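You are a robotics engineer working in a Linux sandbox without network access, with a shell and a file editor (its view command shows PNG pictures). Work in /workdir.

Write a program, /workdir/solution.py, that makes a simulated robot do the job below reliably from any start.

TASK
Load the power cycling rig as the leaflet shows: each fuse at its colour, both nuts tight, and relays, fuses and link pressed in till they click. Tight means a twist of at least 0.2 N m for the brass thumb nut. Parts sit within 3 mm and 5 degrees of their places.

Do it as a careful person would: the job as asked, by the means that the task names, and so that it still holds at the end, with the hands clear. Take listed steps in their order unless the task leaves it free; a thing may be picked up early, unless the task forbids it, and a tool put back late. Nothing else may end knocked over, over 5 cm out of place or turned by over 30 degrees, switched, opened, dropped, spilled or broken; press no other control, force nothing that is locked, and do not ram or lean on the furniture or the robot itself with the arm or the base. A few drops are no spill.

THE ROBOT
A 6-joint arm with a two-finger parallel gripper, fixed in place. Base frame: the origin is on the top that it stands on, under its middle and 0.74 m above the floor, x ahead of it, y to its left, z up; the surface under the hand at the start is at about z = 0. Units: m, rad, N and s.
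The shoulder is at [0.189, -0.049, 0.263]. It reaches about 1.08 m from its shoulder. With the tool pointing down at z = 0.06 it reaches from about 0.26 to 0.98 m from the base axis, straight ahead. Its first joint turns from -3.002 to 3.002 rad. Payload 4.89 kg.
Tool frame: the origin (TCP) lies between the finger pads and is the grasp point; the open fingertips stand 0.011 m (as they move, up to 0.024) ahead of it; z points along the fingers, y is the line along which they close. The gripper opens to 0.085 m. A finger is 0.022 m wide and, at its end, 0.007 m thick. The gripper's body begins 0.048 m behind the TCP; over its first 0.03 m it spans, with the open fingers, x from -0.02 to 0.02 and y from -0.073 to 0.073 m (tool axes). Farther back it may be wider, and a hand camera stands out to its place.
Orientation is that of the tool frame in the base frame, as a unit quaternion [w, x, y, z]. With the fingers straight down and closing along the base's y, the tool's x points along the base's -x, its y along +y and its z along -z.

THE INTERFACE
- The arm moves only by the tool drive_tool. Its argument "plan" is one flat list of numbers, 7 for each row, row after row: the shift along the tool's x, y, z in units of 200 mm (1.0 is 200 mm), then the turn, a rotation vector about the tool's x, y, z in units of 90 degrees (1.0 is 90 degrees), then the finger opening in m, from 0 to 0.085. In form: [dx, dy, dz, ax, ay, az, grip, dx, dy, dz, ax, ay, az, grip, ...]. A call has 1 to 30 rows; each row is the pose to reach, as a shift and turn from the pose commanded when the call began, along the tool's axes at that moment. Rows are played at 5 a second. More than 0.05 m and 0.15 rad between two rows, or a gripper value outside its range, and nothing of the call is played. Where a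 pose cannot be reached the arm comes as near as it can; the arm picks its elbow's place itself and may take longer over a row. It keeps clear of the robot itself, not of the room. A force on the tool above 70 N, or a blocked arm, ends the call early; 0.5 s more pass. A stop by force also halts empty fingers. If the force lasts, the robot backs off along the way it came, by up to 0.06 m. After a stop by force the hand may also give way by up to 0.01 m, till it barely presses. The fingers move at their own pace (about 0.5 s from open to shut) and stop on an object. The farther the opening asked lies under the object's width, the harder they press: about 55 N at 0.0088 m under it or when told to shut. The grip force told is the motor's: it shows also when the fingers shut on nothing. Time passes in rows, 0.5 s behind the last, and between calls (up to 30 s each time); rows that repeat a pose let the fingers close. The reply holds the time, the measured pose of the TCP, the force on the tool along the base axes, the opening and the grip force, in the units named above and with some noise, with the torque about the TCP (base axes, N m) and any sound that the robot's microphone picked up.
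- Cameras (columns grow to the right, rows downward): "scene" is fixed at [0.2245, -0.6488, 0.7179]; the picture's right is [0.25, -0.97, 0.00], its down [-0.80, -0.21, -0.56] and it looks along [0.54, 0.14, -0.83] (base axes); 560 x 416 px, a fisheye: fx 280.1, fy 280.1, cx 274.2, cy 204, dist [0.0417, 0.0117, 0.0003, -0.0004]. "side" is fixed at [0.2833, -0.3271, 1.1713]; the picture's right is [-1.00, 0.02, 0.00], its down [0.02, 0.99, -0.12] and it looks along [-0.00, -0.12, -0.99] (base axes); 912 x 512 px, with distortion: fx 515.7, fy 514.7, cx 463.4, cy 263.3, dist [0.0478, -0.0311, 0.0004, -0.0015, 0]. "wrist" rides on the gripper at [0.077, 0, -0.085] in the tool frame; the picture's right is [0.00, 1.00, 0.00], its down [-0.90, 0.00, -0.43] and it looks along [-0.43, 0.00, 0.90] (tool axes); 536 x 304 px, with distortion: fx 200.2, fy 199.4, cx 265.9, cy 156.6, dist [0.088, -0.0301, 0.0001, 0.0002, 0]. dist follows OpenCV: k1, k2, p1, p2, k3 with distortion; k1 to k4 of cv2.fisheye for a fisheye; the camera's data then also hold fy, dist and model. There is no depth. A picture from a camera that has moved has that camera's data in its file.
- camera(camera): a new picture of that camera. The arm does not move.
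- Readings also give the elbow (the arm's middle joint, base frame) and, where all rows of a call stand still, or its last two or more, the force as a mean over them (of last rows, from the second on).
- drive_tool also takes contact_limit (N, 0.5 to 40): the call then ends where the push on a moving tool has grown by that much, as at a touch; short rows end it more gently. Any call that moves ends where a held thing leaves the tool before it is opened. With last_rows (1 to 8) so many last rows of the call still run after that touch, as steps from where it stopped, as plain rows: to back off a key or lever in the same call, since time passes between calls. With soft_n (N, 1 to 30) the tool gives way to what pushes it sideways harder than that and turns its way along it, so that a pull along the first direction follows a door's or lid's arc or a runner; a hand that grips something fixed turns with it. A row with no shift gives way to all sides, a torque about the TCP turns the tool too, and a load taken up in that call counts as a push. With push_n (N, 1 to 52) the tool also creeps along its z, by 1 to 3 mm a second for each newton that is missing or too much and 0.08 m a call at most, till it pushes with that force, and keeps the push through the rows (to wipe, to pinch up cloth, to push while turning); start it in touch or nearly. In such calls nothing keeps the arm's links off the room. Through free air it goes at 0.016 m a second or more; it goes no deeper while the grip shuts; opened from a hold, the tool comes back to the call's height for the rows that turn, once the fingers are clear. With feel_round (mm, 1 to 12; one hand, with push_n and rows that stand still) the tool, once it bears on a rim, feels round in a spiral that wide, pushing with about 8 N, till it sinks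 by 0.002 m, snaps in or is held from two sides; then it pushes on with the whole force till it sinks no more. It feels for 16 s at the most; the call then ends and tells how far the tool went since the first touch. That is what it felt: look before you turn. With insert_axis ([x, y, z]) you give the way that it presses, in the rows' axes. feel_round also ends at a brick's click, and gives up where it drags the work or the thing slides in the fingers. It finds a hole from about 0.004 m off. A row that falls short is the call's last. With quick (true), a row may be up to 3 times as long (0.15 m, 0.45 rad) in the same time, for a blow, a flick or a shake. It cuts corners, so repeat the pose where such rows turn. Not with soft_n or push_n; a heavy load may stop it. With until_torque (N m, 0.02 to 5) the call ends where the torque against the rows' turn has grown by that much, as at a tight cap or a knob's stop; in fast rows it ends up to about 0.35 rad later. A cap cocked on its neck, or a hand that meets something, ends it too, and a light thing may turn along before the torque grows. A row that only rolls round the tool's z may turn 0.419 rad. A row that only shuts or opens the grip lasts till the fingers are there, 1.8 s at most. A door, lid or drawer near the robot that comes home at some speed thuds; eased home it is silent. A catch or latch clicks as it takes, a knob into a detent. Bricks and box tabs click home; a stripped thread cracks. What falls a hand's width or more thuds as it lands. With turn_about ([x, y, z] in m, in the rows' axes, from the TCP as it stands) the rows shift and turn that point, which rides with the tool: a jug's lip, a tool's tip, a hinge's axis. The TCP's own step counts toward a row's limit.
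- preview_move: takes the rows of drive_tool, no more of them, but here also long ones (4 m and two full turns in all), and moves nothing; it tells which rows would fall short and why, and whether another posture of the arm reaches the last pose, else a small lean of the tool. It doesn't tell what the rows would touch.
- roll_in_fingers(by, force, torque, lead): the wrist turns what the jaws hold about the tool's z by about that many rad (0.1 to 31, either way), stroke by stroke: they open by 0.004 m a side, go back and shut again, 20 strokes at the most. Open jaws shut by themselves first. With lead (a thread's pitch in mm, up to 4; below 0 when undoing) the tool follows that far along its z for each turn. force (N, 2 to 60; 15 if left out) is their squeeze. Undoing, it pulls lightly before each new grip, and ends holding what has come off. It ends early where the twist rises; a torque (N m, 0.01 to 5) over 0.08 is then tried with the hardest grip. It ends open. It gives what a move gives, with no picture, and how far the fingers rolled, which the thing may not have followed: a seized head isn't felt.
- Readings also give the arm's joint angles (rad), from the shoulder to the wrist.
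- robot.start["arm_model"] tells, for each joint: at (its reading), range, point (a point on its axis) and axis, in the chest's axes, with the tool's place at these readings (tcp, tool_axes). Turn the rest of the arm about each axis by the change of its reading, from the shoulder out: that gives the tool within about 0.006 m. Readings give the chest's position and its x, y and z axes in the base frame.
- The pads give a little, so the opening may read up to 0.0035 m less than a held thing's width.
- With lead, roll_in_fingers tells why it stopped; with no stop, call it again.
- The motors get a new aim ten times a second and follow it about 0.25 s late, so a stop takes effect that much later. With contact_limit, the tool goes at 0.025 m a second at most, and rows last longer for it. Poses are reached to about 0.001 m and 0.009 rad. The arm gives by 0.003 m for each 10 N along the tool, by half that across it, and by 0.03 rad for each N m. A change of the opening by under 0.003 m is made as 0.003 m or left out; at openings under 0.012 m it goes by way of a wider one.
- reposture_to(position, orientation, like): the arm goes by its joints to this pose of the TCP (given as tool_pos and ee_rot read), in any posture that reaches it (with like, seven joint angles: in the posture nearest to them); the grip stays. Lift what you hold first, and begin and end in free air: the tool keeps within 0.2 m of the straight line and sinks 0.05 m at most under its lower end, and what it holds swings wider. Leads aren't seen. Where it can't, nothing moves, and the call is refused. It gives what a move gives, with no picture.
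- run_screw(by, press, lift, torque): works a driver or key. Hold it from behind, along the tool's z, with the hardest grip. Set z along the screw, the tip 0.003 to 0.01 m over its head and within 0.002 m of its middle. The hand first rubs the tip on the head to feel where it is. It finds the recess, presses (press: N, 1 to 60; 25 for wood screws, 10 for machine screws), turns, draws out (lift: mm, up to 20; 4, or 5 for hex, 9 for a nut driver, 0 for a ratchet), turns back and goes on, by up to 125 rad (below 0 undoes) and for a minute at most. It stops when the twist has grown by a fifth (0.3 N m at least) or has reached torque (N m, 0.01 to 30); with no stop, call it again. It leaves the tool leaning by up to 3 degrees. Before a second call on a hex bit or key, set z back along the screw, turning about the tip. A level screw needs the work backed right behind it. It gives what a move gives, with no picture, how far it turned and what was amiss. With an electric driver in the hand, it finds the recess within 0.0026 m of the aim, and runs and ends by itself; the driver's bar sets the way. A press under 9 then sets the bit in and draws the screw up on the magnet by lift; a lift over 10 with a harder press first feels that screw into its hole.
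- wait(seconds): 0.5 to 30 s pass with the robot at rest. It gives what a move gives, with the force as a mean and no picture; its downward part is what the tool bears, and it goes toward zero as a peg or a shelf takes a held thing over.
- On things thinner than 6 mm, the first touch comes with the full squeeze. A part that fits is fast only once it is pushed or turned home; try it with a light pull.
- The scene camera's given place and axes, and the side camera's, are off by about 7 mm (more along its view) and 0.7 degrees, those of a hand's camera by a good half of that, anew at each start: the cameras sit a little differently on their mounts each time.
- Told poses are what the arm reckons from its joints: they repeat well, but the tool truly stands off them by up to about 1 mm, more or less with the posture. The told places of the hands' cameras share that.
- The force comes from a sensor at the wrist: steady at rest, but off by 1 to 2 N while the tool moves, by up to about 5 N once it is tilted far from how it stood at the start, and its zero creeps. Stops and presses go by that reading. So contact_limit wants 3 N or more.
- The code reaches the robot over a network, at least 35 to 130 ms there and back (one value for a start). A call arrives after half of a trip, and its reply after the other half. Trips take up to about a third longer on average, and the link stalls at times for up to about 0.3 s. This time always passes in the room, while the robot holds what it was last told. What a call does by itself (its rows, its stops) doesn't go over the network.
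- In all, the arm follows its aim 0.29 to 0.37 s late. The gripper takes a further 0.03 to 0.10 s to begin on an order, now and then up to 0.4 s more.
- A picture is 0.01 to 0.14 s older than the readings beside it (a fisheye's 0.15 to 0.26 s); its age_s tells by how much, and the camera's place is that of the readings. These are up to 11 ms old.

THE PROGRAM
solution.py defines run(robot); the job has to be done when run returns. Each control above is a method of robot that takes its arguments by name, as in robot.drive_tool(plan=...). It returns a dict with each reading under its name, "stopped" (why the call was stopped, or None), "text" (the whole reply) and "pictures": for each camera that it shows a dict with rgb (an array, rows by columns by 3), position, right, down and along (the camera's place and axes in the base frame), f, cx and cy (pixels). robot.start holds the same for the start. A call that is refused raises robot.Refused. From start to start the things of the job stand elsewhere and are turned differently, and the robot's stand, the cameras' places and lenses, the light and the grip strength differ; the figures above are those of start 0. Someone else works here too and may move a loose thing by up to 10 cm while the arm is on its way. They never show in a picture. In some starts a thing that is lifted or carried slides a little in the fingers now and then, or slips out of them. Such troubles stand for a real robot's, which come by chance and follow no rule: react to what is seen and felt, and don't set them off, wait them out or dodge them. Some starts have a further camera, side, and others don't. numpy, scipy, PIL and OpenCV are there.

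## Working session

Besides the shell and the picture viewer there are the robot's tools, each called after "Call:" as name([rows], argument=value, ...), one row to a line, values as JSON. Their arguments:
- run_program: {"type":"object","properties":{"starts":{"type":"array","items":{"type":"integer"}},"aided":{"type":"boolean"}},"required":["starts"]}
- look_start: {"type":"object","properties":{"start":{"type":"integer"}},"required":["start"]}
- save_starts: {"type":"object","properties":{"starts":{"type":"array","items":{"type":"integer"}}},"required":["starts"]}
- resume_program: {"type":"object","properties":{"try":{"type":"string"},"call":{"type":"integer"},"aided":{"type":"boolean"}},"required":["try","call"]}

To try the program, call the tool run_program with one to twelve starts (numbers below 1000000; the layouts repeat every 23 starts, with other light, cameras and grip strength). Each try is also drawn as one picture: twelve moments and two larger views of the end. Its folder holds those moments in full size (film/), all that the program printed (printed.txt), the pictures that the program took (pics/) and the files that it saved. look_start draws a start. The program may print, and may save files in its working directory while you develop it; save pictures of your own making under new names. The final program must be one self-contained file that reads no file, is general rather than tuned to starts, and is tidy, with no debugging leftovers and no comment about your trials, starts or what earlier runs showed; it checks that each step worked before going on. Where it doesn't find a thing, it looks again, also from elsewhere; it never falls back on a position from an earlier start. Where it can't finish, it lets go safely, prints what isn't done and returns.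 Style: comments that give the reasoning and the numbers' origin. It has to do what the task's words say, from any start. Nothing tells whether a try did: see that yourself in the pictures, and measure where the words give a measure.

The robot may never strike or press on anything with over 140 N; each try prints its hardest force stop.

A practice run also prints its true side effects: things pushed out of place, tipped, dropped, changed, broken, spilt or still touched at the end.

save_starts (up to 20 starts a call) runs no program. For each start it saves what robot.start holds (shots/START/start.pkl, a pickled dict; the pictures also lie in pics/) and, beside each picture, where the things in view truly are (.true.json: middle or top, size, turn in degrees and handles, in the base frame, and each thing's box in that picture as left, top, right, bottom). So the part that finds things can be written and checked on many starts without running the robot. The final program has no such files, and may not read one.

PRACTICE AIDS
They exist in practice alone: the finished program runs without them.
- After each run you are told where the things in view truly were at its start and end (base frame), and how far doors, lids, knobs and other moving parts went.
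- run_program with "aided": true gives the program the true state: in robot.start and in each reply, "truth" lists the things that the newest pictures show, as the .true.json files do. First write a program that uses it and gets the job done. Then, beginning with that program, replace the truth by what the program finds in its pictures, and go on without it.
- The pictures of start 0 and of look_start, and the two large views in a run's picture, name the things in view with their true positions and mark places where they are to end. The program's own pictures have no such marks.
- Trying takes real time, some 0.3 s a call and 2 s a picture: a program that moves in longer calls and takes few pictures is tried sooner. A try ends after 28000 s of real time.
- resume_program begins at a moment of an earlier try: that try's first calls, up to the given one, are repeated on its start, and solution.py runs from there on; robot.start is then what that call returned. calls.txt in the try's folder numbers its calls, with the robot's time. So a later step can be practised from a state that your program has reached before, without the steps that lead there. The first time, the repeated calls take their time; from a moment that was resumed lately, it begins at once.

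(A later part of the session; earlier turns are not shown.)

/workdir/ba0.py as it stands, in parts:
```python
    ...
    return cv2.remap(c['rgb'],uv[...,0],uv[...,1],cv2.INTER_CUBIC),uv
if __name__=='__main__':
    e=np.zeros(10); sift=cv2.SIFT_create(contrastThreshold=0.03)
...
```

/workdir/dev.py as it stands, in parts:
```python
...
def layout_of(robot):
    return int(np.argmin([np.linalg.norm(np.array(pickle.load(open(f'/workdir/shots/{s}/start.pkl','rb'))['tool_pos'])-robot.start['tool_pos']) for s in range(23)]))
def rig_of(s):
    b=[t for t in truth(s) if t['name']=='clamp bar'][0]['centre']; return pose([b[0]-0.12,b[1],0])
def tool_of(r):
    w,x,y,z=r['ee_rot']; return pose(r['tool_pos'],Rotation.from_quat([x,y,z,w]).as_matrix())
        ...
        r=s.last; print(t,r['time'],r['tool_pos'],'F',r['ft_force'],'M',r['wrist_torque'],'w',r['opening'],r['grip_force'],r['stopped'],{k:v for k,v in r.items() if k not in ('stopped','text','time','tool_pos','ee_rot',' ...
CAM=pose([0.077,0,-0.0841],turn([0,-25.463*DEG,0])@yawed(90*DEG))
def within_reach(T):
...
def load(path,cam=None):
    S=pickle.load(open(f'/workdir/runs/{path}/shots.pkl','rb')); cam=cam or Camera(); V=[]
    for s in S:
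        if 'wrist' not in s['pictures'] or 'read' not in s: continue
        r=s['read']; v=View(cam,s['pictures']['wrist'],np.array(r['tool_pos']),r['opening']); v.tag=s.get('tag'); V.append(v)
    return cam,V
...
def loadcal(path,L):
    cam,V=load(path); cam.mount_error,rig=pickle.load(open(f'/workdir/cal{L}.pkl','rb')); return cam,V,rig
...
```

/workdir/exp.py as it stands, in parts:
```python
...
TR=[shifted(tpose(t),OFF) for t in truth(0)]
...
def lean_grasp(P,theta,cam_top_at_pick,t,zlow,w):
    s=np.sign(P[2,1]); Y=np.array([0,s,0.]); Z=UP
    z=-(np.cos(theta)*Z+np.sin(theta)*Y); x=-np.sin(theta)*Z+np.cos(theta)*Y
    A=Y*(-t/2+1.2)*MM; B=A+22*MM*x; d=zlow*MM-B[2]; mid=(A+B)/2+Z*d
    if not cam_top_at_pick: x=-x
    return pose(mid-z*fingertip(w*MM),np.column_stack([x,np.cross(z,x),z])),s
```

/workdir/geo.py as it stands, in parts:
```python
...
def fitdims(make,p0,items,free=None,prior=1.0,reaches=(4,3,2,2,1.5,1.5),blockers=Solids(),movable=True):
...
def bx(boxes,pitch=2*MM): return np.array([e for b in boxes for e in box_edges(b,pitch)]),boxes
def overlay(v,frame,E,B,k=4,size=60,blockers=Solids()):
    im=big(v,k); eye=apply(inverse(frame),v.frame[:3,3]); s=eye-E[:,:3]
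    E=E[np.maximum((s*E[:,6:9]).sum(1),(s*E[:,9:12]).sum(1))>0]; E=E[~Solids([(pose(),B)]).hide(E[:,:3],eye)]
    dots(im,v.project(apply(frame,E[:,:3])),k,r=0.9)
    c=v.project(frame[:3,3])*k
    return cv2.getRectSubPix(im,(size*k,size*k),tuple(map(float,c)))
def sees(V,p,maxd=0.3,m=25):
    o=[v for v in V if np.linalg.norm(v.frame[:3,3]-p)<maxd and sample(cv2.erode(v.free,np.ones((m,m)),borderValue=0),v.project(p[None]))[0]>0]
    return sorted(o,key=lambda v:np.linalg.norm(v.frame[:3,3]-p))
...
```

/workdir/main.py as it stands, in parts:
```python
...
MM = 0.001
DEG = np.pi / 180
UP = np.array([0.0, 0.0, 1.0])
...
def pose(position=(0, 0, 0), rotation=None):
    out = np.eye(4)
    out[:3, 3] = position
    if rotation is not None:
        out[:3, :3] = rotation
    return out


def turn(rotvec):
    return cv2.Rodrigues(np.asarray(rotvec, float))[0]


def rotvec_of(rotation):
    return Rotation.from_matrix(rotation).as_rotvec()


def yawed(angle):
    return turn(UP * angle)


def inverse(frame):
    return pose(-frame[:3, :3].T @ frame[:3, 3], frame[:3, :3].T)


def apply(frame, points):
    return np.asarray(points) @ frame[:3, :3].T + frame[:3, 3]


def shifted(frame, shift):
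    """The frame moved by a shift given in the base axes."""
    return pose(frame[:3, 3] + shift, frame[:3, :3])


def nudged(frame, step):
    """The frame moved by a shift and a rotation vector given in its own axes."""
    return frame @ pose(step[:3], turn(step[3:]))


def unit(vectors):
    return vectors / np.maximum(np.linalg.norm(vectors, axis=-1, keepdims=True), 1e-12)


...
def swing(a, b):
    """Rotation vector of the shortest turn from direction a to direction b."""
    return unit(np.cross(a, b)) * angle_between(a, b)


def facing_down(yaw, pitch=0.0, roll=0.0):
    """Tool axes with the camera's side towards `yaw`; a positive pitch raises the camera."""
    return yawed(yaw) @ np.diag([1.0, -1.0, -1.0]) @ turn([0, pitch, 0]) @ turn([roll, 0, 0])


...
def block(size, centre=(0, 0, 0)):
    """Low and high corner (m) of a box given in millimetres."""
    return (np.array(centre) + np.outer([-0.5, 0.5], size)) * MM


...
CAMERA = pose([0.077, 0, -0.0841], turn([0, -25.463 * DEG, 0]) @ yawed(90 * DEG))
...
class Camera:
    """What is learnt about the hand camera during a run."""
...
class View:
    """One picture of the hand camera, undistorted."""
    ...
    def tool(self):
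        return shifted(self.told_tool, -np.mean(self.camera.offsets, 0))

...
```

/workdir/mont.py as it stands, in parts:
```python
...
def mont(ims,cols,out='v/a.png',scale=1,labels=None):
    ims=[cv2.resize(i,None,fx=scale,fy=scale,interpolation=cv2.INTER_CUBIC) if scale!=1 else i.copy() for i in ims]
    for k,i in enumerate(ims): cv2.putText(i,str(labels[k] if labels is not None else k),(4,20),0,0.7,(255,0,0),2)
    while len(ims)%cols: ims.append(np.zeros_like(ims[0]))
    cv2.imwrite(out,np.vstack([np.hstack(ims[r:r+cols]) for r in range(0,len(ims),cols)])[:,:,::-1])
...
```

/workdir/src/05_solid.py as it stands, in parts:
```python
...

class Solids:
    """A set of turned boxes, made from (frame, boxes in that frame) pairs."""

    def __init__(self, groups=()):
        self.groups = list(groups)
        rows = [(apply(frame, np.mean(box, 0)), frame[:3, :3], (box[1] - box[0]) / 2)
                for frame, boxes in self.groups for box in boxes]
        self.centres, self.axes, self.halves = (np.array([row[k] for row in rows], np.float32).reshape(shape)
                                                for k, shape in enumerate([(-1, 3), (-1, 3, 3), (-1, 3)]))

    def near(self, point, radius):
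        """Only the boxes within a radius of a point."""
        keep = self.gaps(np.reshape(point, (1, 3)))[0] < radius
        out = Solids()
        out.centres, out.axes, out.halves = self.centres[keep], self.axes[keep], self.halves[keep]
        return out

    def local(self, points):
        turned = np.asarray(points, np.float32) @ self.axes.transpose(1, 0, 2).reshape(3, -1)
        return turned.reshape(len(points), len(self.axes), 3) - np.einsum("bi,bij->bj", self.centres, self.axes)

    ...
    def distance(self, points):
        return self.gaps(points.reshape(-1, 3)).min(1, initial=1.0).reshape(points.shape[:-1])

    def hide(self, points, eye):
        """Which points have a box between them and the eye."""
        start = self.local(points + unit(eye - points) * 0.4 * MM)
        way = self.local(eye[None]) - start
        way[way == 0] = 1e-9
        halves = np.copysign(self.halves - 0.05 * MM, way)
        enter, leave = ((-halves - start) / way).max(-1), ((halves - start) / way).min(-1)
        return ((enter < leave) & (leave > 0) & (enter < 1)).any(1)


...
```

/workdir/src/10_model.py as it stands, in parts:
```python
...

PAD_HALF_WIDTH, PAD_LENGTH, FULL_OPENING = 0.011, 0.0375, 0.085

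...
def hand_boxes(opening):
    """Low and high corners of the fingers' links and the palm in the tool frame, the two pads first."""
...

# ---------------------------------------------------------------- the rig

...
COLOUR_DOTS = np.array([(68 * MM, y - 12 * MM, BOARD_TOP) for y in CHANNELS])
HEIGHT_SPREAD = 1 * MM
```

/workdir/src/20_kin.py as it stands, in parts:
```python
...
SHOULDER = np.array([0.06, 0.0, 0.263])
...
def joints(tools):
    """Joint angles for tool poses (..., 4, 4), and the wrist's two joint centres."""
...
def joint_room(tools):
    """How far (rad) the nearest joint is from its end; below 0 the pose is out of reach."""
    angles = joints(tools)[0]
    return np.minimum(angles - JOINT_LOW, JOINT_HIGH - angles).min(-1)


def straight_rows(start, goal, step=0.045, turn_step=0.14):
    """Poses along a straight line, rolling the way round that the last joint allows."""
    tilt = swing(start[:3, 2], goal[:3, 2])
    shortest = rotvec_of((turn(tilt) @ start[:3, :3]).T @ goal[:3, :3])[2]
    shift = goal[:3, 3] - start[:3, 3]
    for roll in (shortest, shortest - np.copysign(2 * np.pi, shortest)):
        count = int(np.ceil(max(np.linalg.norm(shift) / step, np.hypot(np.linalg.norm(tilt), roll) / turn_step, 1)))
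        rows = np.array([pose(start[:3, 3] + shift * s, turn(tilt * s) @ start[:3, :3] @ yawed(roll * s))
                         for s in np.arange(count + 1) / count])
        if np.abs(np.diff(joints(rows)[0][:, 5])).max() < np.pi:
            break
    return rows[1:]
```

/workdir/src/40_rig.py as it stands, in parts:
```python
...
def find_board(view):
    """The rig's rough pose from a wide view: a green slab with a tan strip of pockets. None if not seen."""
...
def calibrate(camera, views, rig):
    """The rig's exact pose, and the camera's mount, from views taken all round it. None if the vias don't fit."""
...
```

Call:
run_program(starts=[0], aided=true)

```text
start 0: the program ran to its end; ended at 112 s after 71 calls; force stops 1, the hardest at 70 N; side effects: pc fuse orange is still touched; picture: runs/012_start0/film.png
truly, at the start (base frame, m): test module middle [0.255, -0.777, 0.015], turned -100.0 degrees; heat sink middle [0.269, -0.682, 0.019], turned 45.0 degrees; test module middle [0.317, -0.624, 0.015], turned 83.0 degrees; heat sink middle [0.308, -0.762, 0.019], turned 80.0 degrees; test module middle [0.451, -0.59, 0.013], turned 46.0 degrees; heat sink middle [0.45, -0.727, 0.017], turned 171.0 degrees; test module middle [0.365, -0.757, 0.015], turned 109.0 degrees; heat sink middle [0.444, -0.642, 0.018], turned -174.0 degrees; clamp bar middle [0.364, -0.44, 0.021], turned 90.0 degrees; plug-in relay middle [0.295, -0.276, 0.016], turned -165.0 degrees; orange fuse middle [0.38, -0.107, 0.013], turned 176.0 degrees; plug-in relay middle [0.267, -0.187, 0.016], turned -45.0 degrees; yellow fuse middle [0.429, -0.245, 0.013], turned -54.0 degrees; plug-in relay middle [0.278, -0.147, 0.016], turned -82.0 degrees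; red fuse middle [0.367, -0.05, 0.01], turned -161.0 degrees; plug-in relay middle [0.316, -0.08, 0.016], turned -141.0 degrees
truly, at the end (base frame, m): test module middle [0.255, -0.777, 0.015], turned -100.0 degrees; heat sink middle [0.269, -0.682, 0.019], turned 45.0 degrees; test module middle [0.317, -0.624, 0.015], turned 83.0 degrees; heat sink middle [0.308, -0.762, 0.019], turned 80.0 degrees; test module middle [0.451, -0.59, 0.013], turned 46.0 degrees; heat sink middle [0.45, -0.727, 0.017], turned 172.0 degrees; test module middle [0.365, -0.757, 0.015], turned 109.0 degrees; heat sink middle [0.444, -0.642, 0.018], turned -174.0 degrees; clamp bar middle [0.364, -0.44, 0.021], turned 90.0 degrees; plug-in relay middle [0.295, -0.276, 0.016], turned -165.0 degrees; orange fuse middle [0.38, -0.107, 0.072], turned 176.0 degrees; plug-in relay middle [0.272, -0.527, 0.042], turned -90.0 degrees; yellow fuse middle [0.295, -0.468, 0.05], turned -90.0 degrees; plug-in relay middle [0.278, -0.147, 0.016], turned -82.0 degrees; red fuse middle [0.368, -0.051, 0.009], turned -162.0 degrees; plug-in relay middle [0.316, -0.08, 0.016], turned -141.0 degrees
 0.0226 54.5 ['the tool went since the first touch: [0.0002, -0.002, -0.0004]', 'stopped in row 3: it sank and bears again, or is held from two sides; the commanded pose is now the measured one']
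rest t 60.2 p [ 26.5 -85.4  68.5] err [0. 0. 0.] [ 0.1  0.  -0.1] F [0.29, -0.38, -0.01] M [-0.03, 0.49, 0.02] w 0.0226 54.5 []
opened t 61.6 p [ 26.3 -85.6  67.5] err [-0.2 -0.2 -1. ] [ 0.1  0.  -0.1] F [0.54, 0.2, -2.02] M [0.0, 0.39, 0.03] w 0.0335 0.0 []
[('plug-in relay', [0.272, -0.524, 0.043], 101)]
touch top t 70.1 p [  6.4 -83.7  85.1] err [0.4 0.3 0.2] [-0.1 -0.2  0.2] F [-0.2, 0.0, 0.4] M [-0.01, -0.05, 0.01] w 0.0 44.0 []
pressed t 71.6 p [  6.1 -84.9  73.7] err [0. 0. 0.] [0. 0. 0.] F [-0.69, 0.34, 3.24] M [-0.06, -0.03, 0.01] w 0.0 44.0 ['stopped in row 5: the force on the tool passed its limit at 70 N (the readings are from after the stop); the commanded pose is now the measured one']
rest t 72.7 p [  6.  -84.9  74. ] err [-0.1  0.   0.3] [-0.1 -0.  -0. ] F [-0.28, 0.43, -0.09] M [-0.1, -0.03, 0.01] w 0.0 44.1 []
at t 80.5 p [170.5 184.5  35.7] err [-0.2 -0.4 -0.2] [-0.  -0.1  0. ] F [-0.2, 0.5, 0.8] M [-0.11, -0.03, -0.03] w 0.0402 0.0 []
above t 89.5 p [ 71.6 -25.6  80.5] err [ 0.2  0.4 -0.5] [0.1 0.2 0.1] F [-0.18, 0.16, -2.15] M [-0.01, 0.29, 0.0] w 0.0289 54.6 []
touch t 91.0 p [ 71.7 -26.8  76.8] err [ 0.2 -1.1  0. ] [0.  0.2 0.3] F [0.9, 0.1, -2.1] M [0.01, 0.34, 0.04] w 0.0289 54.7 ['stopped in row 3: CONTACT']
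feel t 96.1 p [ 75.4 -27.8  62.6] err [0. 0. 0.] [0. 0. 0.] F [1.88, 0.49, 13.76] M [-0.03, 0.38, 0.11] w 0.0289 55.0 ['the tool went since the first touch: [0.0028, -0.001, -0.0133]', 'heard: snap', 'stopped in row 3: it sank and bears again, or is held from two sides; the commanded pose is now the measured one']
rest t 97.3 p [ 75.4 -27.8  62.6] err [0. 0. 0.] [0. 0. 0.] F [-0.19, 0.27, -1.37] M [-0.01, 0.35, 0.06] w 0.0289 55.1 []
opened t 98.6 p [ 75.4 -27.8  62.6] err [0. 0. 0.] [0. 0. 0.] F [-0.17, 0.46, -2.16] M [-0.02, 0.34, 0.09] w 0.0398 0.1 []
[('plug-in relay', [0.272, -0.527, 0.042], 101), ('yellow fuse', [0.295, -0.468, 0.05], 1)]
at t 108.7 p [135.6 333.3  33.7] err [-0.1  0.1  0.2] [ 0.3 -0.  -0.2] F [-0.1, -0.2, 0.3] M [0.04, -0.03, 0.01] w 0.0449 0.0 []
Z grip t 110.0 p [135.6 333.3  33.8] err [-0.1  0.1  0.3] [ 0.3 -0.  -0.2] F [-0.18, 0.02, 0.81] M [0.0, 0.02, 0.04] w 0.032 54.9 []
lift t 111.6 p [135.8 332.5  93.6] err [ 0.1 -0.7  0.1] [ 0.   0.3 -0.1] F [-0.6, 0.41, -0.41] M [-0.01, -0.05, -0.02] w 0.032 54.5 []
```

```bash
cd /workdir && cut -c1-900 runs/012_start0/printed.txt | sed 's/ M \[[^]]*\]//' | head -22
```

```text
PREVIEW 0.48 {'stopped': None, 'every row is in reach': '', 'truth': [{'name': 'test module', 'centre': [0.255, -0.777, 0.015], 'size': [0.04, 0.026, 0.014], 'yaw': -100.0, 'tilt': 0, 'foot_top_z': [0.008, 0.022]}, {'name': 'heat sink', 'centre': [0.269, -0.682, 0.019], 'size': [0.04, 0.026, 0.022], 'yaw': 45.0, 'tilt': 0, 'foot_top_z': [0.008, 0.03]}, {'name': 'test module', 'centre': [0.317, -0.624, 0.015], 'size': [0.04, 0.026, 0.014], 'yaw': 83.0, 'tilt': 0, 'foot_top_z': [0.008, 0.022]}, {'name': 'heat sink', 'centre': [0.308, -0.762, 0.019], 'size': [0.04, 0.026, 0.022], 'yaw': 80.0, 'tilt': 0, 'foot_top_z': [0.008, 0.03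]}, {'name': 'test module', 'centre': [0.451, -0.59, 0.013], 'size': [0.04, 0.026, 0.014], 'yaw': 46.0, 'tilt': 14, 'foot_top_z': [0.0, 0.025]}, {'name': 'heat sink', 'centre': [0.45, -0.727, 0.017], 'size': [0.04, 0.026, 0.022], 'yaw': 171.0, 'tilt': 16, 'foot_top_
PREVIEW 0.39 {'stopped': None, 'would fall short': "row 5 (row 5: the arm would meet the robot's body; short by 0.011 m and 0.105 rad; no clear posture reaches the last pose from here; it does with the tool turned by [-0.052, 0.227, -0.122] rad about the base axes)", 'truth': [{'name': 'test module', 'centre': [0.255, -0.777, 0.015], 'size': [0.04, 0.026, 0.014], 'yaw': -100.0, 'tilt': 0, 'foot_top_z': [0.008, 0.022]}, {'name': 'heat sink', 'centre': [0.269, -0.682, 0.019], 'size': [0.04, 0.026, 0.022], 'yaw': 45.0, 'tilt': 0, 'foot_top_z': [0.008, 0.03]}, {'name': 'test module', 'centre': [0.317, -0.624, 0.015], 'size': [0.04, 0.026, 0.014], 'yaw': 83.0, 'tilt': 0, 'foot_top_z': [0.008, 0.022]}, {'name': 'heat sink', 'centre': [0.308, -0.762, 0.019], 'size': [0.04, 0.026, 0.022], 'yaw': 80.0, 'tilt': 0, 'foot_top_z': [0.008, 0.03]}, {'name': 'test module', 'centre': [0.451, -0.59, 0.013
PREVIEW 0.42 {'stopped': None, 'would fall short': "row 1, 2 (row 1: the arm would meet the robot's body; short by 0.013 m and 0.122 rad; no clear posture reaches the last pose from here; it does with the tool turned by [-0.052, 0.227, -0.122] rad about the base axes)", 'truth': [{'name': 'test module', 'centre': [0.255, -0.777, 0.015], 'size': [0.04, 0.026, 0.014], 'yaw': -100.0, 'tilt': 0, 'foot_top_z': [0.008, 0.022]}, {'name': 'heat sink', 'centre': [0.269, -0.682, 0.019], 'size': [0.04, 0.026, 0.022], 'yaw': 45.0, 'tilt': 0, 'foot_top_z': [0.008, 0.03]}, {'name': 'test module', 'centre': [0.317, -0.624, 0.015], 'size': [0.04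, 0.026, 0.014], 'yaw': 83.0, 'tilt': 0, 'foot_top_z': [0.008, 0.022]}, {'name': 'heat sink', 'centre': [0.308, -0.762, 0.019], 'size': [0.04, 0.026, 0.022], 'yaw': 80.0, 'tilt': 0, 'foot_top_z': [0.008, 0.03]}, {'name': 'test module', 'centre': [0.451, -0.59, 0.
PREVIEW 0.49 {'stopped': None, 'would fall short': 'row 1 (row 1: joint 3 at its end (1 is at the shoulder); short by 0.402 m and 0.0 rad; no clear posture reaches the last pose from here)', 'truth': [{'name': 'test module', 'centre': [0.255, -0.777, 0.015], 'size': [0.04, 0.026, 0.014], 'yaw': -100.0, 'tilt': 0, 'foot_top_z': [0.008, 0.022]}, {'name': 'heat sink', 'centre': [0.269, -0.682, 0.019], 'size': [0.04, 0.026, 0.022], 'yaw': 45.0, 'tilt': 0, 'foot_top_z': [0.008, 0.03]}, {'name': 'test module', 'centre': [0.317, -0.624, 0.015], 'size': [0.04, 0.026, 0.014], 'yaw': 83.0, 'tilt': 0, 'foot_top_z': [0.008, 0.022]}, {'name': 'heat sink', 'centre': [0.308, -0.762, 0.019], 'size': [0.04, 0.026, 0.022], 'yaw': 80.0, 'tilt': 0, 'foot_top_z': [0.008, 0.03]}, {'name': 'test module', 'centre': [0.451, -0.59, 0.013], 'size': [0.04, 0.026, 0.014], 'yaw': 46.0, 'tilt': 14, 'foot_top_z': [0.0,
at t 11.4 p [172.7  -0.7  43.6] err [-0.3 -0.7  0.2] [ 0.2 -0.3 -0. ] F [0.1, -0.1, 0.0] w 0.0499 0.0 []
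above t 19.4 p [ 32.3 124.2  77.4] err [0.3 0.2 0.4] [-0.3 -0.3 -0.1] F [0.03, -0.27, 0.07] w 0.0339 54.7 []
touch t 20.8 p [ 32.4 124.   74.1] err [ 0.2 -0.2 -0. ] [-0.3 -0.2 -0.1] F [-0.4, -0.4, 0.7] w 0.0339 54.7 ['stopped in row 3: CONTACT']
feel t 26.1 p [ 30.1 125.2  67.2] err [0. 0. 0.] [0. 0. 0.] F [-1.92, 1.75, 11.91] w 0.0339 54.9 ['the tool went since the first touch: [-0.0019, 0.0014, -0.0067]', 'heard: snap', 'stopped in row 3: it sank and bears again, or is held from two sides; the commanded pose is now the measured one']
rest t 27.3 p [ 30.1 125.2  67.2] err [0. 0. 0.] [-0.  -0.2 -0. ] F [0.22, -0.52, 0.34] w 0.0339 54.3 []
opened t 28.6 p [ 30.1 125.2  67.2] err [0. 0. 0.] [-0.  -0.2 -0. ] F [0.16, -0.3, -0.06] w 0.0503 0.0 []
[]
at t 39.2 p [ 13.1 243.6  35.6] err [-0.1  0.2 -0.1] [0.2 0.1 0.1] F [-0.1, 0.3, 0.8] w 0.0343 0.1 []
above t 49.1 p [ 27.6 -83.6  72.7] err [-0.2 -0.6 -0.5] [0.3 0.  0. ] F [0.21, 0.18, -2.51] w 0.023 54.5 []
touch t 50.5 p [ 26.  -83.4  69.2] err [-1.6  0.1 -0. ] [0.2 0.4 0.1] F [-5.7, -1.0, -0.8] w 0.023 54.5 ['stopped in row 3: CONTACT']
feel t 59.0 p [ 26.5 -85.4  68.5] err [0. 0. 0.] [0. 0. 0.] F [-2.11, -0.32, 5.46] w 0.0226 54.5 ['the tool went since the first touch: [0.0002, -0.002, -0.0004]', 'stopped in row 3: it sank and bears again, or is held from two sides; the commanded pose is now the measured one']
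rest t 60.2 p [ 26.5 -85.4  68.5] err [0. 0. 0.] [ 0.1  0.  -0.1] F [0.29, -0.38, -0.01] w 0.0226 54.5 []
opened t 61.6 p [ 26.3 -85.6  67.5] err [-0.2 -0.2 -1. ] [ 0.1  0.  -0.1] F [0.54, 0.2, -2.02] w 0.0335 0.0 []
[('plug-in relay', [0.272, -0.524, 0.043], 101)]
touch top t 70.1 p [  6.4 -83.7  85.1] err [0.4 0.3 0.2] [-0.1 -0.2  0.2] F [-0.2, 0.0, 0.4] w 0.0 44.0 []
pressed t 71.6 p [  6.1 -84.9  73.7] err [0. 0. 0.] [0. 0. 0.] F [-0.69, 0.34, 3.24] w 0.0 44.0 ['stopped in row 5: the force on the tool passed its limit at 70 N (the readings are from after the stop); the commanded pose is now the measured one']
rest t 72.7 p [  6.  -84.9  74. ] err [-0.1  0.   0.3] [-0.1 -0.  -0. ] F [-0.28, 0.43, -0.09] w 0.0 44.1 []
at t 80.5 p [170.5 184.5  35.7] err [-0.2 -0.4 -0.2] [-0.  -0.1  0. ] F [-0.2, 0.5, 0.8] w 0.0402 0.0 []
```

```bash
cd /workdir
python3 - <<'E'
from exp import *
cam,V,rig=loadcal('012_start0',0)
print([(i,v.tag) for i,v in enumerate(V)])
E,B=bx([block((22.4,15.2,24.6),(0,0,3.5)),block((13.5,7.4,7),(0,0,-12.4))])
G,s=lean_grasp(TR[11],62*DEG,False,16,-7.5,23)
v=V[3]; f=v.tool@inverse(G); ims=[]
def ov(v,f,E,B): return (255*(overlay(v,f,E,B,k=6,size=90)/255.)**0.6).astype(np.uint8)
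ims.append(ov(v,f,E,B)); ims.append(ov(V[2],TR[11],E,B))
ims.append((255*(cv2.getRectSubPix(big(V[4],6),(540,540),(262*6.,175*6.))/255.)**0.6).astype(np.uint8))
mont(ims,3)
E
```

```text
[(0, 'above'), (1, 'left'), (2, 'find'), (3, 'above'), (4, 'left'), (5, 'find'), (6, 'above'), (7, 'left'), (8, 'z')]
```

View /workdir/v/a.png

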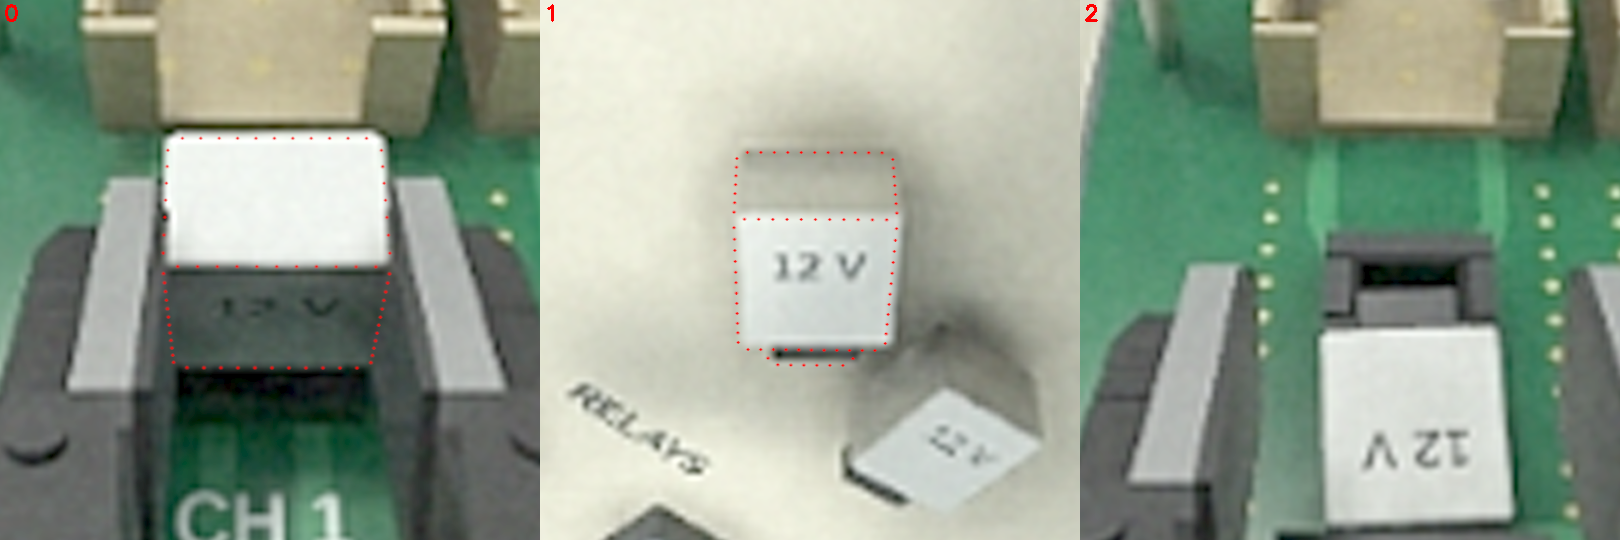

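```bash
cd /workdir && cat > t9.py <<'E'
from geo import *
ims=[]
for L in (0,5,13,15):
    cam,V,rig=loadcal(f'008_start{L}',L)
    if L==0: V+=loadcal('005_start0',0)[1]+loadcal('006_start0',0)[1][:9]
    def run(make,p,frames,d=0.3,show=0,**kw):
        items=[[f,sees(V,apply(f,[p['x']*MM,0,0.02]),d)[:12]] for f in frames]; p=fitdims(make,p,items,movable=False,reaches=(3,2,2,1.5,1.5),**kw)
        for g,vs in items[:show]:
            for v in vs[:2]:
                E,B=make(p); c=np.mean(E[:,:3],0); E[:,:3]-=c
                im=overlay(v,g@pose(c),E,[b-c for b in B],size=80); ims.append((255*(im/255.)**0.6).astype(np.uint8))
    def box(p):
        E,B=bx([block((p['a'],p['b'],p['z']-8),(p['x'],p['y'],(p['z']+8)/2))]); return E,B
    ch=[rig@pose([0,(178+56*k)*MM,0]) for k in range(4)]
    run(box,dict(x=99.5,y=0,z=18.1,a=19.1,b=25.1),ch,show=2*(L==0))
    run(box,dict(x=155.1,y=0,z=22.1,a=12.1,b=34.1),ch,show=2*(L==0))
    if L==0:
        run(box,dict(x=173.1,y=0,z=18.1,a=35.1,b=17.1),[rig],show=1)
        cam,V,rig=loadcal('010_start0',0); V=V[9:]
        run(box,dict(x=120.1,y=0,z=16.1,a=34.1,b=10.1),[rig@pose([0,0.084,0]),rig@pose([0,-0.084,0])],d=0.4,show=1)
mont(ims,6)
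E
python3 t9.py
```

```text
{'x': 99.89, 'y': 0.15, 'z': 17.03, 'a': 19.01, 'b': 25.21} rms 0.21 1782
{'x': 154.96, 'y': 0.0, 'z': 23.15, 'a': 11.44, 'b': 33.91} rms 0.19 774
{'x': 173.3, 'y': -0.06, 'z': 18.38, 'a': 35.13, 'b': 17.17} rms 0.19 470
{'x': 120.67, 'y': 0.15, 'z': 16.56, 'a': 32.61, 'b': 9.23} rms 0.23 240
{'x': 99.98, 'y': 0.23, 'z': 16.43, 'a': 18.98, 'b': 25.21} rms 0.22 812
{'x': 155.53, 'y': 0.22, 'z': 20.63, 'a': 9.4, 'b': 33.75} rms 0.21 439
{'x': 99.98, 'y': 0.03, 'z': 16.63, 'a': 19.05, 'b': 24.96} rms 0.18 915
{'x': 155.58, 'y': 0.29, 'z': 20.82, 'a': 9.28, 'b': 33.88} rms 0.22 481
{'x': 99.96, 'y': 0.25, 'z': 16.81, 'a': 18.97, 'b': 25.24} rms 0.2 859
{'x': 155.65, 'y': 0.17, 'z': 21.35, 'a': 9.51, 'b': 33.82} rms 0.23 472
```

View /workdir/v/a.png

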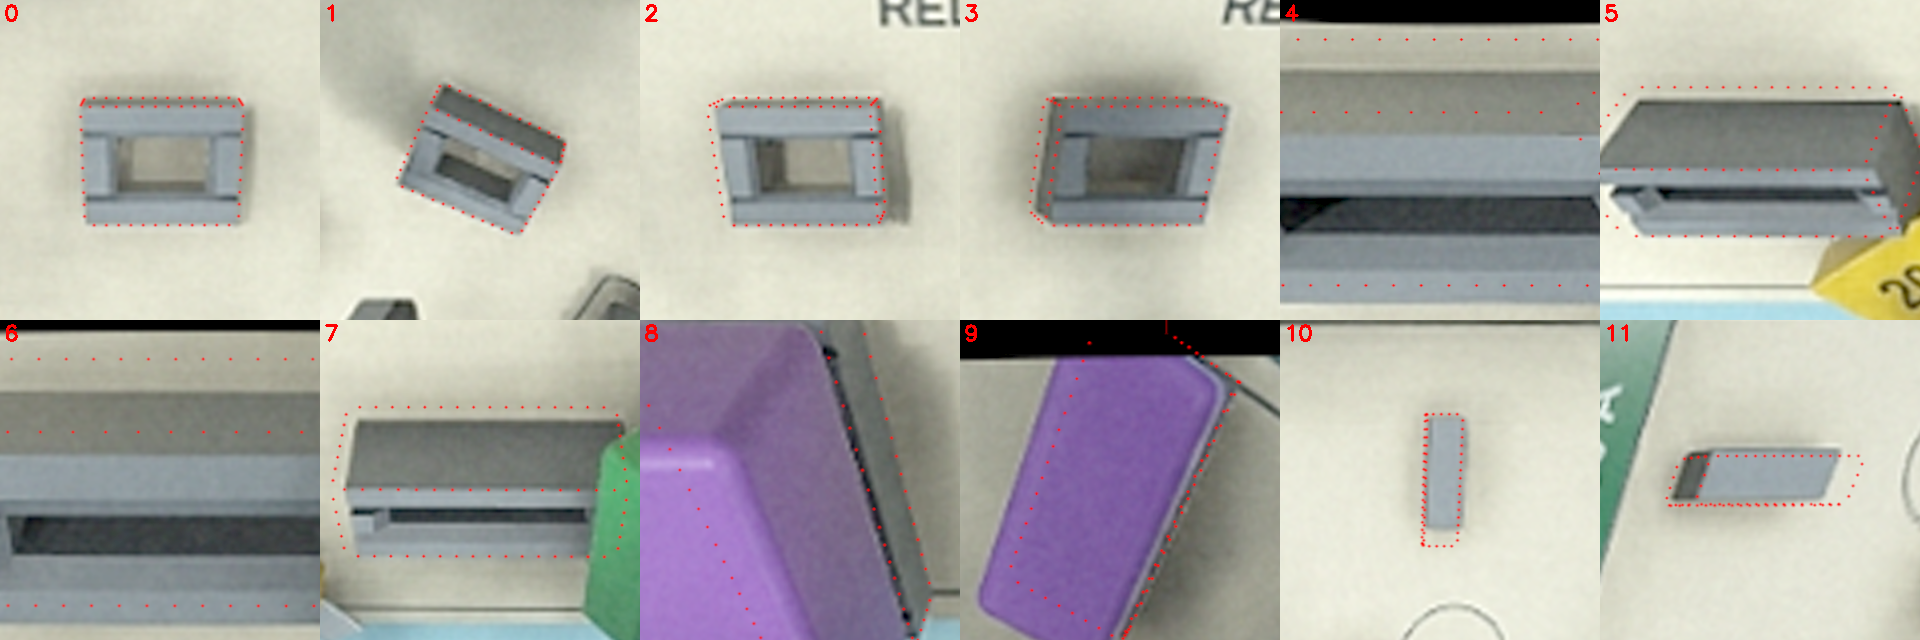

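```bash
cd /workdir && python3 - <<'E'
s=open('src/05_solid.py').read()
old=s[s.index('    def near('):s.index('    def local(')]
s=s.replace(old,'''    def near(self, point, radius):
        """Only the boxes within a radius of a point."""
        keep = self.gaps(np.reshape(point, (1, 3)))[0] < radius
        out = Solids()
        out.centres, out.axes, out.halves = self.centres[keep], self.axes[keep], self.halves[keep]
        return out

''')
s=s.replace('''    def hide(self''','''    def clearance(self, frames, boxes, cap):
        """For boxes placed at each of the frames, their least gap to these solids; gaps over `cap` read as `cap`."""
        boxes = np.asarray(boxes, np.float32)
        halves = (boxes[:, 1] - boxes[:, 0]) / 2
        centres = np.einsum("fij,bj->fbi", frames[:, :3, :3], boxes.mean(1)) + frames[:, None, :3, 3]
        rough = self.gaps(centres.reshape(-1, 3)).reshape(len(frames), len(boxes), len(self.axes))
        frame, box, solid = np.nonzero(rough < np.linalg.norm(halves, axis=1)[:, None] + cap)
        turned = self.axes[solid].transpose(0, 2, 1)
        gaps = separation(np.einsum("nij,nj->ni", turned, centres[frame, box] - self.centres[solid]),
                          turned @ frames[frame, :3, :3], self.halves[solid], halves[box])
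        out = np.full(len(frames), float(cap))
        np.minimum.at(out, frame, gaps)
        return out

    def hide(self''')
s=s.replace('''class Solids:''','''def separation(offsets, axes, own, other):
    """Gaps between pairs of boxes, by separating axes. The second box's offset and axes are in the first's frame."""
    spans = np.abs(axes)
    gaps = [np.abs(offsets) - own - np.einsum("nij,nj->ni", spans, other),
            np.abs(np.einsum("ni,nij->nj", offsets, axes)) - other - np.einsum("ni,nij->nj", own, spans)]
    for i, a, b in ((0, 1, 2), (1, 2, 0), (2, 0, 1)):
        gap = (np.abs(offsets[:, b, None] * axes[:, a] - offsets[:, a, None] * axes[:, b])
               - own[:, a, None] * spans[:, b] - own[:, b, None] * spans[:, a]
               - other[:, [1, 2, 0]] * spans[:, i, [2, 0, 1]] - other[:, [2, 0, 1]] * spans[:, i, [1, 2, 0]])
        sine = np.sqrt(np.maximum(1 - axes[:, i] ** 2, 1e-6))
        gaps.append(np.where(sine > 0.05, gap / sine, -1))  # parallel edges give no axis
    return np.max(gaps, (0, 2), initial=-1)


class Solids:''')
open('src/05_solid.py','w').write(s)

s=open('src/10_model.py').read()
s=s[:s.index('# ---------------------------------------------------------------- the rig')]
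s+='''# Behind the palm: the gripper's body, the box on its back, the camera with its arm, and the wrist.
BACK_OF_HAND = np.array([((-38, -38, -150), (38, 38, -70)), ((-60, -19, -125), (-35, 19, -85)),
                         ((63, -16, -120), (103, 16, -80)), ((35, -16, -150), (90, 16, -115)),
                         ((-45, -45, -300), (45, 45, -150))]) * MM


# ---------------------------------------------------------------- the rig and its mat

# All measured in the hand camera's pictures. The rig frame lies on the table under the board's middle,
# x towards the fuses, y along the channels. The mat's frame is the rig's as first seen.
BOARD_TOP, MAT_TOP = 0.0316, 0.008
CHANNELS = np.array([-84, -28, 28, 84])  # mm
POCKET_X, RELAY_X, FUSE_X, STUD_Y = -46, 6, 50, 126  # mm
VIAS = np.array([(x, y + side, 31.6) for y in CHANNELS for side in (-22, 22) for x in range(-18, 37, 6)]) * MM
COLOUR_DOTS = np.array([(68, y - 12, 31.6) for y in CHANNELS]) * MM

BOARD = [block((154, 274, 23.6), (0, 0, 19.8))]
POCKETS = ([block((27, 41, 4), (POCKET_X, y, 33.6)) for y in CHANNELS]
           + [block((34, 3.5, 23), (POCKET_X, y + end, 43.2)) for y in CHANNELS for end in (-22.25, 22.25)]
           + [block((3.5, 10.5, 23), (POCKET_X + side, y + end, 43.2))
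              for y in CHANNELS for end in (-18.75, 18.75) for side in (-15.25, 15.25)])
STUDS = [block((6, 6, 61), (POCKET_X, y, 62.1)) for y in (-STUD_Y, STUD_Y)]
SOCKETS = ([block((19, 25, 8), (RELAY_X, y, 35.6)) for y in CHANNELS]
           + [block((11, 34, 12), (FUSE_X, y, 37.6)) for y in CHANNELS] + [block((35, 17, 8), (30, 124, 35.6))])
HOLDERS = ([block((19, 25, 9), (100, y, 12.5)) for y in range(178, 347, 56)]
           + [block((9.5, 34, 13), (155.6, y, 14.5)) for y in range(178, 347, 56)]
           + [block((35, 17, 10), (173.3, 0, 13))] + [block((30, 9, 8), (120, y, 12)) for y in (-84, 84)])
GROUND = [block((3000, 3000, 100), (0, 0, -50)), block((316, 760, 58), (36, 0, -21))]  # table and mat
# The leaflet leans back behind the mat; this slab is steeper, wider and nearer than it stands.
LEAFLET_FOOT = pose([-0.132, 0, 0], turn([0, -25 * DEG, 0]))
LEAFLET = [block((100, 600, 300), (-50, 0, 150))]
ROBOT_STAND = [block((300, 400, 75), (-5, 0, 37.5))]  # in the base frame
'''
s=s.replace('PAD_HALF_WIDTH, PAD_LENGTH, FULL_OPENING = 0.011, 0.0375, 0.085','PAD_HALF_WIDTH, PAD_LENGTH, FULL_OPENING = 0.011, 0.0375, 0.085')
open('src/10_model.py','w').write(s)

s=open('src/40_rig.py').read()
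s=s.replace('HEIGHT_SPREAD','1 * MM')
open('src/40_rig.py','w').write(s)

s=open('src/20_kin.py').read()
s=s[:s.index('def straight_rows')]
s+='''def pan_of(tool):
    return pose(rotation=yawed(joints(tool)[0][0]))


def rows_between(start, goal, step=0.045, turn_step=0.14, arc=False):
    """Poses after `start` up to `goal`, on a straight line or an arc about the base.

    The hand rolls the way round that the last joint allows."""
    first, last = (joints(tool)[0][0] * arc for tool in (start, goal))
    start, goal = about_base(-first) @ start, about_base(-last) @ goal
    tilt = swing(start[:3, 2], goal[:3, 2])
    shortest = rotvec_of((turn(tilt) @ start[:3, :3]).T @ goal[:3, :3])[2]
    shift = goal[:3, 3] - start[:3, 3]
    length = np.linalg.norm(shift) + abs(last - first) * max(np.hypot(*start[:2, 3]), np.hypot(*goal[:2, 3]))
    for roll in (shortest, shortest - np.copysign(2 * np.pi, shortest)):
        angle = np.hypot(np.linalg.norm(tilt), roll) + abs(last - first)
        count = int(np.ceil(max(length / step, angle / turn_step, 1)))
        rows = np.array([about_base(first + (last - first) * s)
                         @ pose(start[:3, 3] + shift * s, turn(tilt * s) @ start[:3, :3] @ yawed(roll * s))
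                         for s in np.arange(count + 1) / count])
        if np.abs(np.diff(joints(rows)[0][:, 5])).max() < np.pi:
            break
    return rows[1:]
'''
s=s.replace('''def pan_of(tool):
    return pose(rotation=yawed(joints(tool)[0][0]))
''','''def about_base(angle):
    """A turn about the first joint's axis."""
    return pose(SHOULDER, yawed(angle)) @ pose(-SHOULDER)
''')
open('src/20_kin.py','w').write(s)
E
cat > src/60_arm.py <<'E'
# ---------------------------------------------------------------- moving

class Trouble(Exception):
    """A step didn't go as planned; the caller looks again and tries anew."""


def hand_clearance(tools, opening, solids, cap, held=()):
    """Least gap between the solids and the hand, the wrist and the boxes it holds ((frame, boxes) in the tool)."""
    gaps = solids.clearance(tools, np.concatenate([hand_boxes(opening), BACK_OF_HAND]), cap)
    gaps = np.minimum(gaps, solids.distance(joints(tools)[1]).min(-1) - 0.075)  # the wrist's housings
    return np.minimum(gaps, solids.clearance(tools @ held[0], held[1], cap)) if held else gaps


def routes(start, goal, opening, solids, held=()):
    """Lists of corner poses, lowest first, that lead clear of the solids and within the joints' ranges."""
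    def sound(a, b, arc, margin):
        rows = rows_between(a, b, 0.02, 0.1, arc)
        turns = np.abs(np.diff(joints(np.concatenate([[a], rows]))[0], axis=0))
        return (joint_room(rows).min() > min(0, joint_room(a)) and turns.max() < 0.5
                and hand_clearance(rows, opening, solids, 0.02, held).min() >= margin)

    def ways_up(tool):
        """The pose and those straight above it that it can reach, with a finger's breadth of room all round."""
        room = hand_clearance(tool[None], opening, solids, 0.02, held)[0]
        for rise in (0, 0.03, 0.06, 0.10, 0.15, 0.22):
            top = shifted(tool, UP * rise)
            if rise and not sound(tool, top, False, min(room - 1 * MM, 1 * MM)):
                return
            if hand_clearance(top[None], opening, solids, 0.02, held)[0] >= 0.012:
                yield rise, top

    pairs = sorted(itertools.product(list(ways_up(start)), list(ways_up(goal))), key=lambda p: p[0][0] + p[1][0])
    for arc in (False, True):
        for (_, first), (_, second) in pairs:
            if sound(first, second, arc, 0.012):
                yield [(first, False), (second, arc), (goal, False)]


class Arm:
    """Drives the robot by poses in the base frame and keeps its latest readings."""

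    def __init__(self, robot):
        self.robot, self.camera, self.grip = robot, Camera(), FULL_OPENING
        self.read(robot.start)

    def read(self, reply):
        w, x, y, z = reply["ee_rot"]
        self.tool = pose(reply["tool_pos"], Rotation.from_quat([x, y, z, w]).as_matrix())
        self.opening, self.stopped = reply["opening"], reply.get("stopped") or ""
        self.force = np.array(reply.get("mean force", reply["ft_force"]))
        self.reply = reply

    def plan(self, rows, start):
        steps = [inverse(start) @ row for row in rows]
        return [float(value) for step in steps
                for value in (*step[:3, 3] / 0.2, *rotvec_of(step[:3, :3]) / (90 * DEG), self.grip)]

    def play(self, rows, **how):
        """Drives through the rows. They count from the measured pose, which is the commanded one in free air."""
        start, rows = self.tool, list(rows)
        while rows:
            # A call holds 30 rows, and its rotation vectors must stay under half a turn.
            count = next((k for k, row in enumerate(rows[:30])
                          if np.linalg.norm(rotvec_of(start[:3, :3].T @ row[:3, :3])) > 2.9), 30)
            self.read(self.robot.drive_tool(plan=self.plan(rows[:count], start), **how))
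            if "out of reach" in self.reply["text"]:
                raise Trouble("a pose was out of reach")
            if "left the tool" in self.stopped:
                raise Trouble("the part slipped out of the fingers")
            if "passed its limit" in self.stopped or "blocked" in self.stopped:
                raise Trouble("the hand met something")
            if self.stopped:
                return
            start, rows = rows[:count][-1], rows[count:]

    def reaches(self, rows):
        """Whether the robot's own preview passes the rows; it knows where the arm would meet itself."""
        picked = [rows[k] for k in np.unique(np.linspace(0, len(rows) - 1, 30).round().astype(int))]
        return "every row is in reach" in self.robot.preview_move(plan=self.plan(picked, self.tool))["text"]

    def travel(self, goal, solids, held=(), then=()):
        """Goes to a pose through free air; `then` are poses that must be in reach after it. False if there's no way."""
        # Quick rows cut corners, so each corner is given twice; the last repeats let the arm settle.
        step, turn_step = (0.05, 0.25) if held else (0.10, 0.33)
        opening = self.opening if held else max(self.opening, self.grip)
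        for corners in itertools.islice(routes(self.tool, goal, opening, solids, held), 0, 12, 4):
            rows = [self.tool]
            for corner, arc in corners:
                if not np.allclose(corner, rows[-1]):
                    rows += [*rows_between(rows[-1], corner, step, turn_step, arc), corner]
            if self.reaches(rows[1:] + [goal, *then]):
                self.play(rows[1:] + [goal], quick=True)
                return True
        return False

    def slide(self, goal, step=0.02, **how):
        """A short straight move."""
        self.play([*rows_between(self.tool, goal, step)] + [goal] * (0 if how else 2), **how)

    def settle_at(self, goal):
        """Takes up the millimetre or two that a long move leaves."""
        for _ in range(3):
            error = inverse(goal) @ self.tool
            if np.linalg.norm(error[:3, 3]) < 0.5 * MM and np.linalg.norm(rotvec_of(error[:3, :3])) < 0.4 * DEG:
                return
            self.slide(goal)

    def set_grip(self, opening):
        self.grip = opening
        self.play([self.tool] * 2)

    def look(self):
        picture = self.robot.camera(camera="wrist")["pictures"]["wrist"]
        return View(self.camera, picture, self.tool[:3, 3], self.opening)
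E
cat > src/70_bench.py <<'E'
# ---------------------------------------------------------------- what is known about the bench

# Wide views from above everything on the table (x, y of the TCP), the front right first.
OVERVIEWS = [(0.42, -0.46), (0.62, -0.46), (0.45, -0.75), (0.55, -0.10), (0.50, 0.30), (0.10, -0.65)]
OVERVIEW_HEIGHT = 0.35
# Two rows of views, 0.23 m up, show each spot on and round the mat four times or more: x, pitch, ys.
SURVEY = [(0.02, 0, (0.32, 0.16, 0, -0.16, -0.32)), (0.21, 25 * DEG, (-0.38, -0.23, -0.08, 0.08, 0.23, 0.38))]


def tool_for_camera(position, rotation):
    return pose(position - rotation @ CAMERA[:3, 3], rotation)


class Bench:
    """Where the mat, the rig and the parts are, kept up by looking."""

    def __init__(self, arm):
        self.arm, self.mat, self.rig, self.parts = arm, None, None, []

    def fixtures(self):
        return [(self.mat, GROUND + HOLDERS), (self.mat @ LEAFLET_FOOT, LEAFLET), (pose(), ROBOT_STAND),
                (self.rig, BOARD + POCKETS + STUDS + SOCKETS)]

    def solids(self, without=None):
        return Solids(self.fixtures() + [(part.frame, part.kind.boxes) for part in self.parts if part is not without])

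    def look_from(self, tool):
        """A view from this pose or, drawn towards the middle of the arm's range, from near it. None if neither works."""
        inwards = unit(tool[:3, 3] * [1, 1, 0]) * np.sign(0.5 - np.hypot(*tool[:2, 3]))
        nearby = [shifted(tool, inwards * far) for far in np.arange(0, 0.3, 0.03)]
        for tool in [tool for tool in nearby if joint_room(tool) > 0.08][:3]:
            if self.arm.travel(tool, self.solids()):
                return self.arm.look()
        return None

    def find_rig(self):
        """Finds the board from above, then fits its place and the camera's mount to views from four sides."""
        arm = self.arm
        table = Solids([(pose([0, 0, OVERVIEW_HEIGHT - 0.07]), GROUND[:1])])  # all that may stand on it
        arm.slide(shifted(arm.tool, UP * max(0, OVERVIEW_HEIGHT - arm.tool[2, 3])), 0.045)
        for x, y in OVERVIEWS:
            if not arm.travel(pose([x, y, OVERVIEW_HEIGHT], facing_down(np.pi, 20 * DEG)), table):
                continue
            self.rig = self.mat = find_board(arm.look())
            if self.rig is None:
                continue
            middle = apply(self.rig, [0.01, 0, BOARD_TOP])
            pan = joints(pose(middle + 0.1 * UP, facing_down(np.pi)))[0][0]
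            views = []
            for yaw, pitch, roll in np.array([(315, 5, 15), (225, -12, 0), (135, 25, -15), (45, -5, 0)]) * DEG:
                rotation = facing_down(pan + yaw, pitch, roll)
                sight = rotation @ CAMERA[:3, :3] @ unit(np.array([0, -0.25, 1]))  # above the fingers in the picture
                views.append(self.look_from(tool_for_camera(middle - 0.18 * sight, rotation)))
            views = [view for view in views if view]
            self.rig = self.mat = calibrate(arm.camera, views, self.rig) if len(views) > 2 else None
            if self.rig is not None:
                return views
            arm.slide(shifted(arm.tool, UP * (OVERVIEW_HEIGHT - arm.tool[2, 3])), 0.045)
        raise Trouble("the rig wasn't found")

    def survey_views(self):
        views = [self.look_from(tool_for_camera(apply(self.mat, [x, y, 0.23]),
                                                self.mat[:3, :3] @ facing_down(np.pi, pitch)))
                 for x, pitch, ys in SURVEY for y in ys]
        return [view for view in views if view]
E
cat build.py; python3 build.py
cat > rec.py <<'E'
"""dev: records all calls and replies"""
import pickle,time
class Rec:
    def __init__(s,robot):
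        s.r=robot; s.start=robot.start; s.Refused=robot.Refused; s.f=open('log.pkl','wb'); s.n=0; s.put('start',{},robot.start)
    def put(s,n,kw,r): pickle.dump((n,kw,r),s.f); s.f.flush()
    def __getattr__(s,n):
        def call(**kw):
            s.n+=1; r=getattr(s.r,n)(**kw); s.put(n,kw,r); return r
        return call
def read(run):
    f=open(f'/workdir/runs/{run}/log.pkl','rb'); out=[]
    while True:
        try: out.append(pickle.load(f))
        except (EOFError,pickle.UnpicklingError): return out
E
sed -i 's/^CAM=pose/straight_rows=rows_between\nCAM=pose/' dev.py
cat > solution.py <<'E'
import sys
sys.path.insert(0,'/workdir')
from dev import *
from rec import Rec
def run(robot):
    t0=time.time(); r=Rec(robot); arm=Arm(r); b=Bench(arm)
    V=b.find_rig(); W=b.survey_views()
    print('layout',layout_of(robot),len(V),len(W),'rig',b.rig[:3,3],arm.reply['time'],time.time()-t0)
E
cat > fake.py <<'E'
"""dev: kinematic stand-in to check the motion code offline"""
from dev import *
class Fake:
    class Refused(Exception): pass
    def __init__(s,L):
        s.start=pickle.load(open(f'shots/{L}/start.pkl','rb')); s.T=tool_of(s.start); s.t=0; s.w=0.085
    def reply(s):
        x,y,z,w=Rotation.from_matrix(s.T[:3,:3]).as_quat()
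        return dict(tool_pos=s.T[:3,3].copy(),ee_rot=[w,x,y,z],opening=s.w,ft_force=[0,0,0],text='every row is in reach',stopped=None,time=s.t)
    def drive_tool(s,plan,quick=False,**kw):
        P=np.reshape(plan,(-1,7)); assert len(P)<=30; T0=s.T; k=3 if quick else 1
        for p in P:
            T=nudged(T0,np.r_[p[:3]*0.2,p[3:6]*np.pi/2]); D=inverse(s.T)@T
            assert np.linalg.norm(D[:3,3])<=0.05*k and np.linalg.norm(rotvec_of(D[:3,:3]))<=0.15*k; assert joint_room(T)>-0.02
            s.T=T; s.t+=0.2; s.w=p[6]
        s.t+=0.6; return s.reply()
    def preview_move(s,plan): return s.reply()
if __name__=='__main__':
    import main
    for L in range(23):
        r=Fake(L); arm=Arm(r); arm.look=lambda:1; b=Bench(arm); rig=rig_of(L)
        main.find_board=lambda v:rig; main.calibrate=lambda *a:rig; t=time.time()
        V=b.find_rig(); W=b.survey_views(); print(L,len(V),len(W),round(r.t),round(time.time()-t,1),end=' | ')
E
python3 fake.py
```

```text
import glob
open('/workdir/main.py','w').write('\n\n'.join(open(f).read().rstrip()+'\n' for f in sorted(glob.glob('/workdir/src/*.py'))))
0 4 11 29 0.5 | 1 4 11 29 0.6 | 2 4 11 29 0.6 | 3 4 11 29 0.7 | 4 4 11 29 0.8 | 5 4 11 28 0.6 | 6 4 11 29 0.6 | 7 4 11 29 0.6 | 8 4 11 29 0.9 | 9 4 11 29 0.6 | 10 4 11 29 1.0 | 11 4 11 28 1.1 | 12 4 11 29 0.5 | 13 4 11 29 0.5 | 14 4 11 29 0.5 | 15 4 11 29 0.6 | 16 4 11 29 0.6 | 17 4 11 29 0.5 | 18 4 11 28 0.6 | 19 4 11 29 0.5 | 20 4 11 29 0.6 | 21 4 11 29 0.7 | 22 4 11 29 0.5 | 
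```

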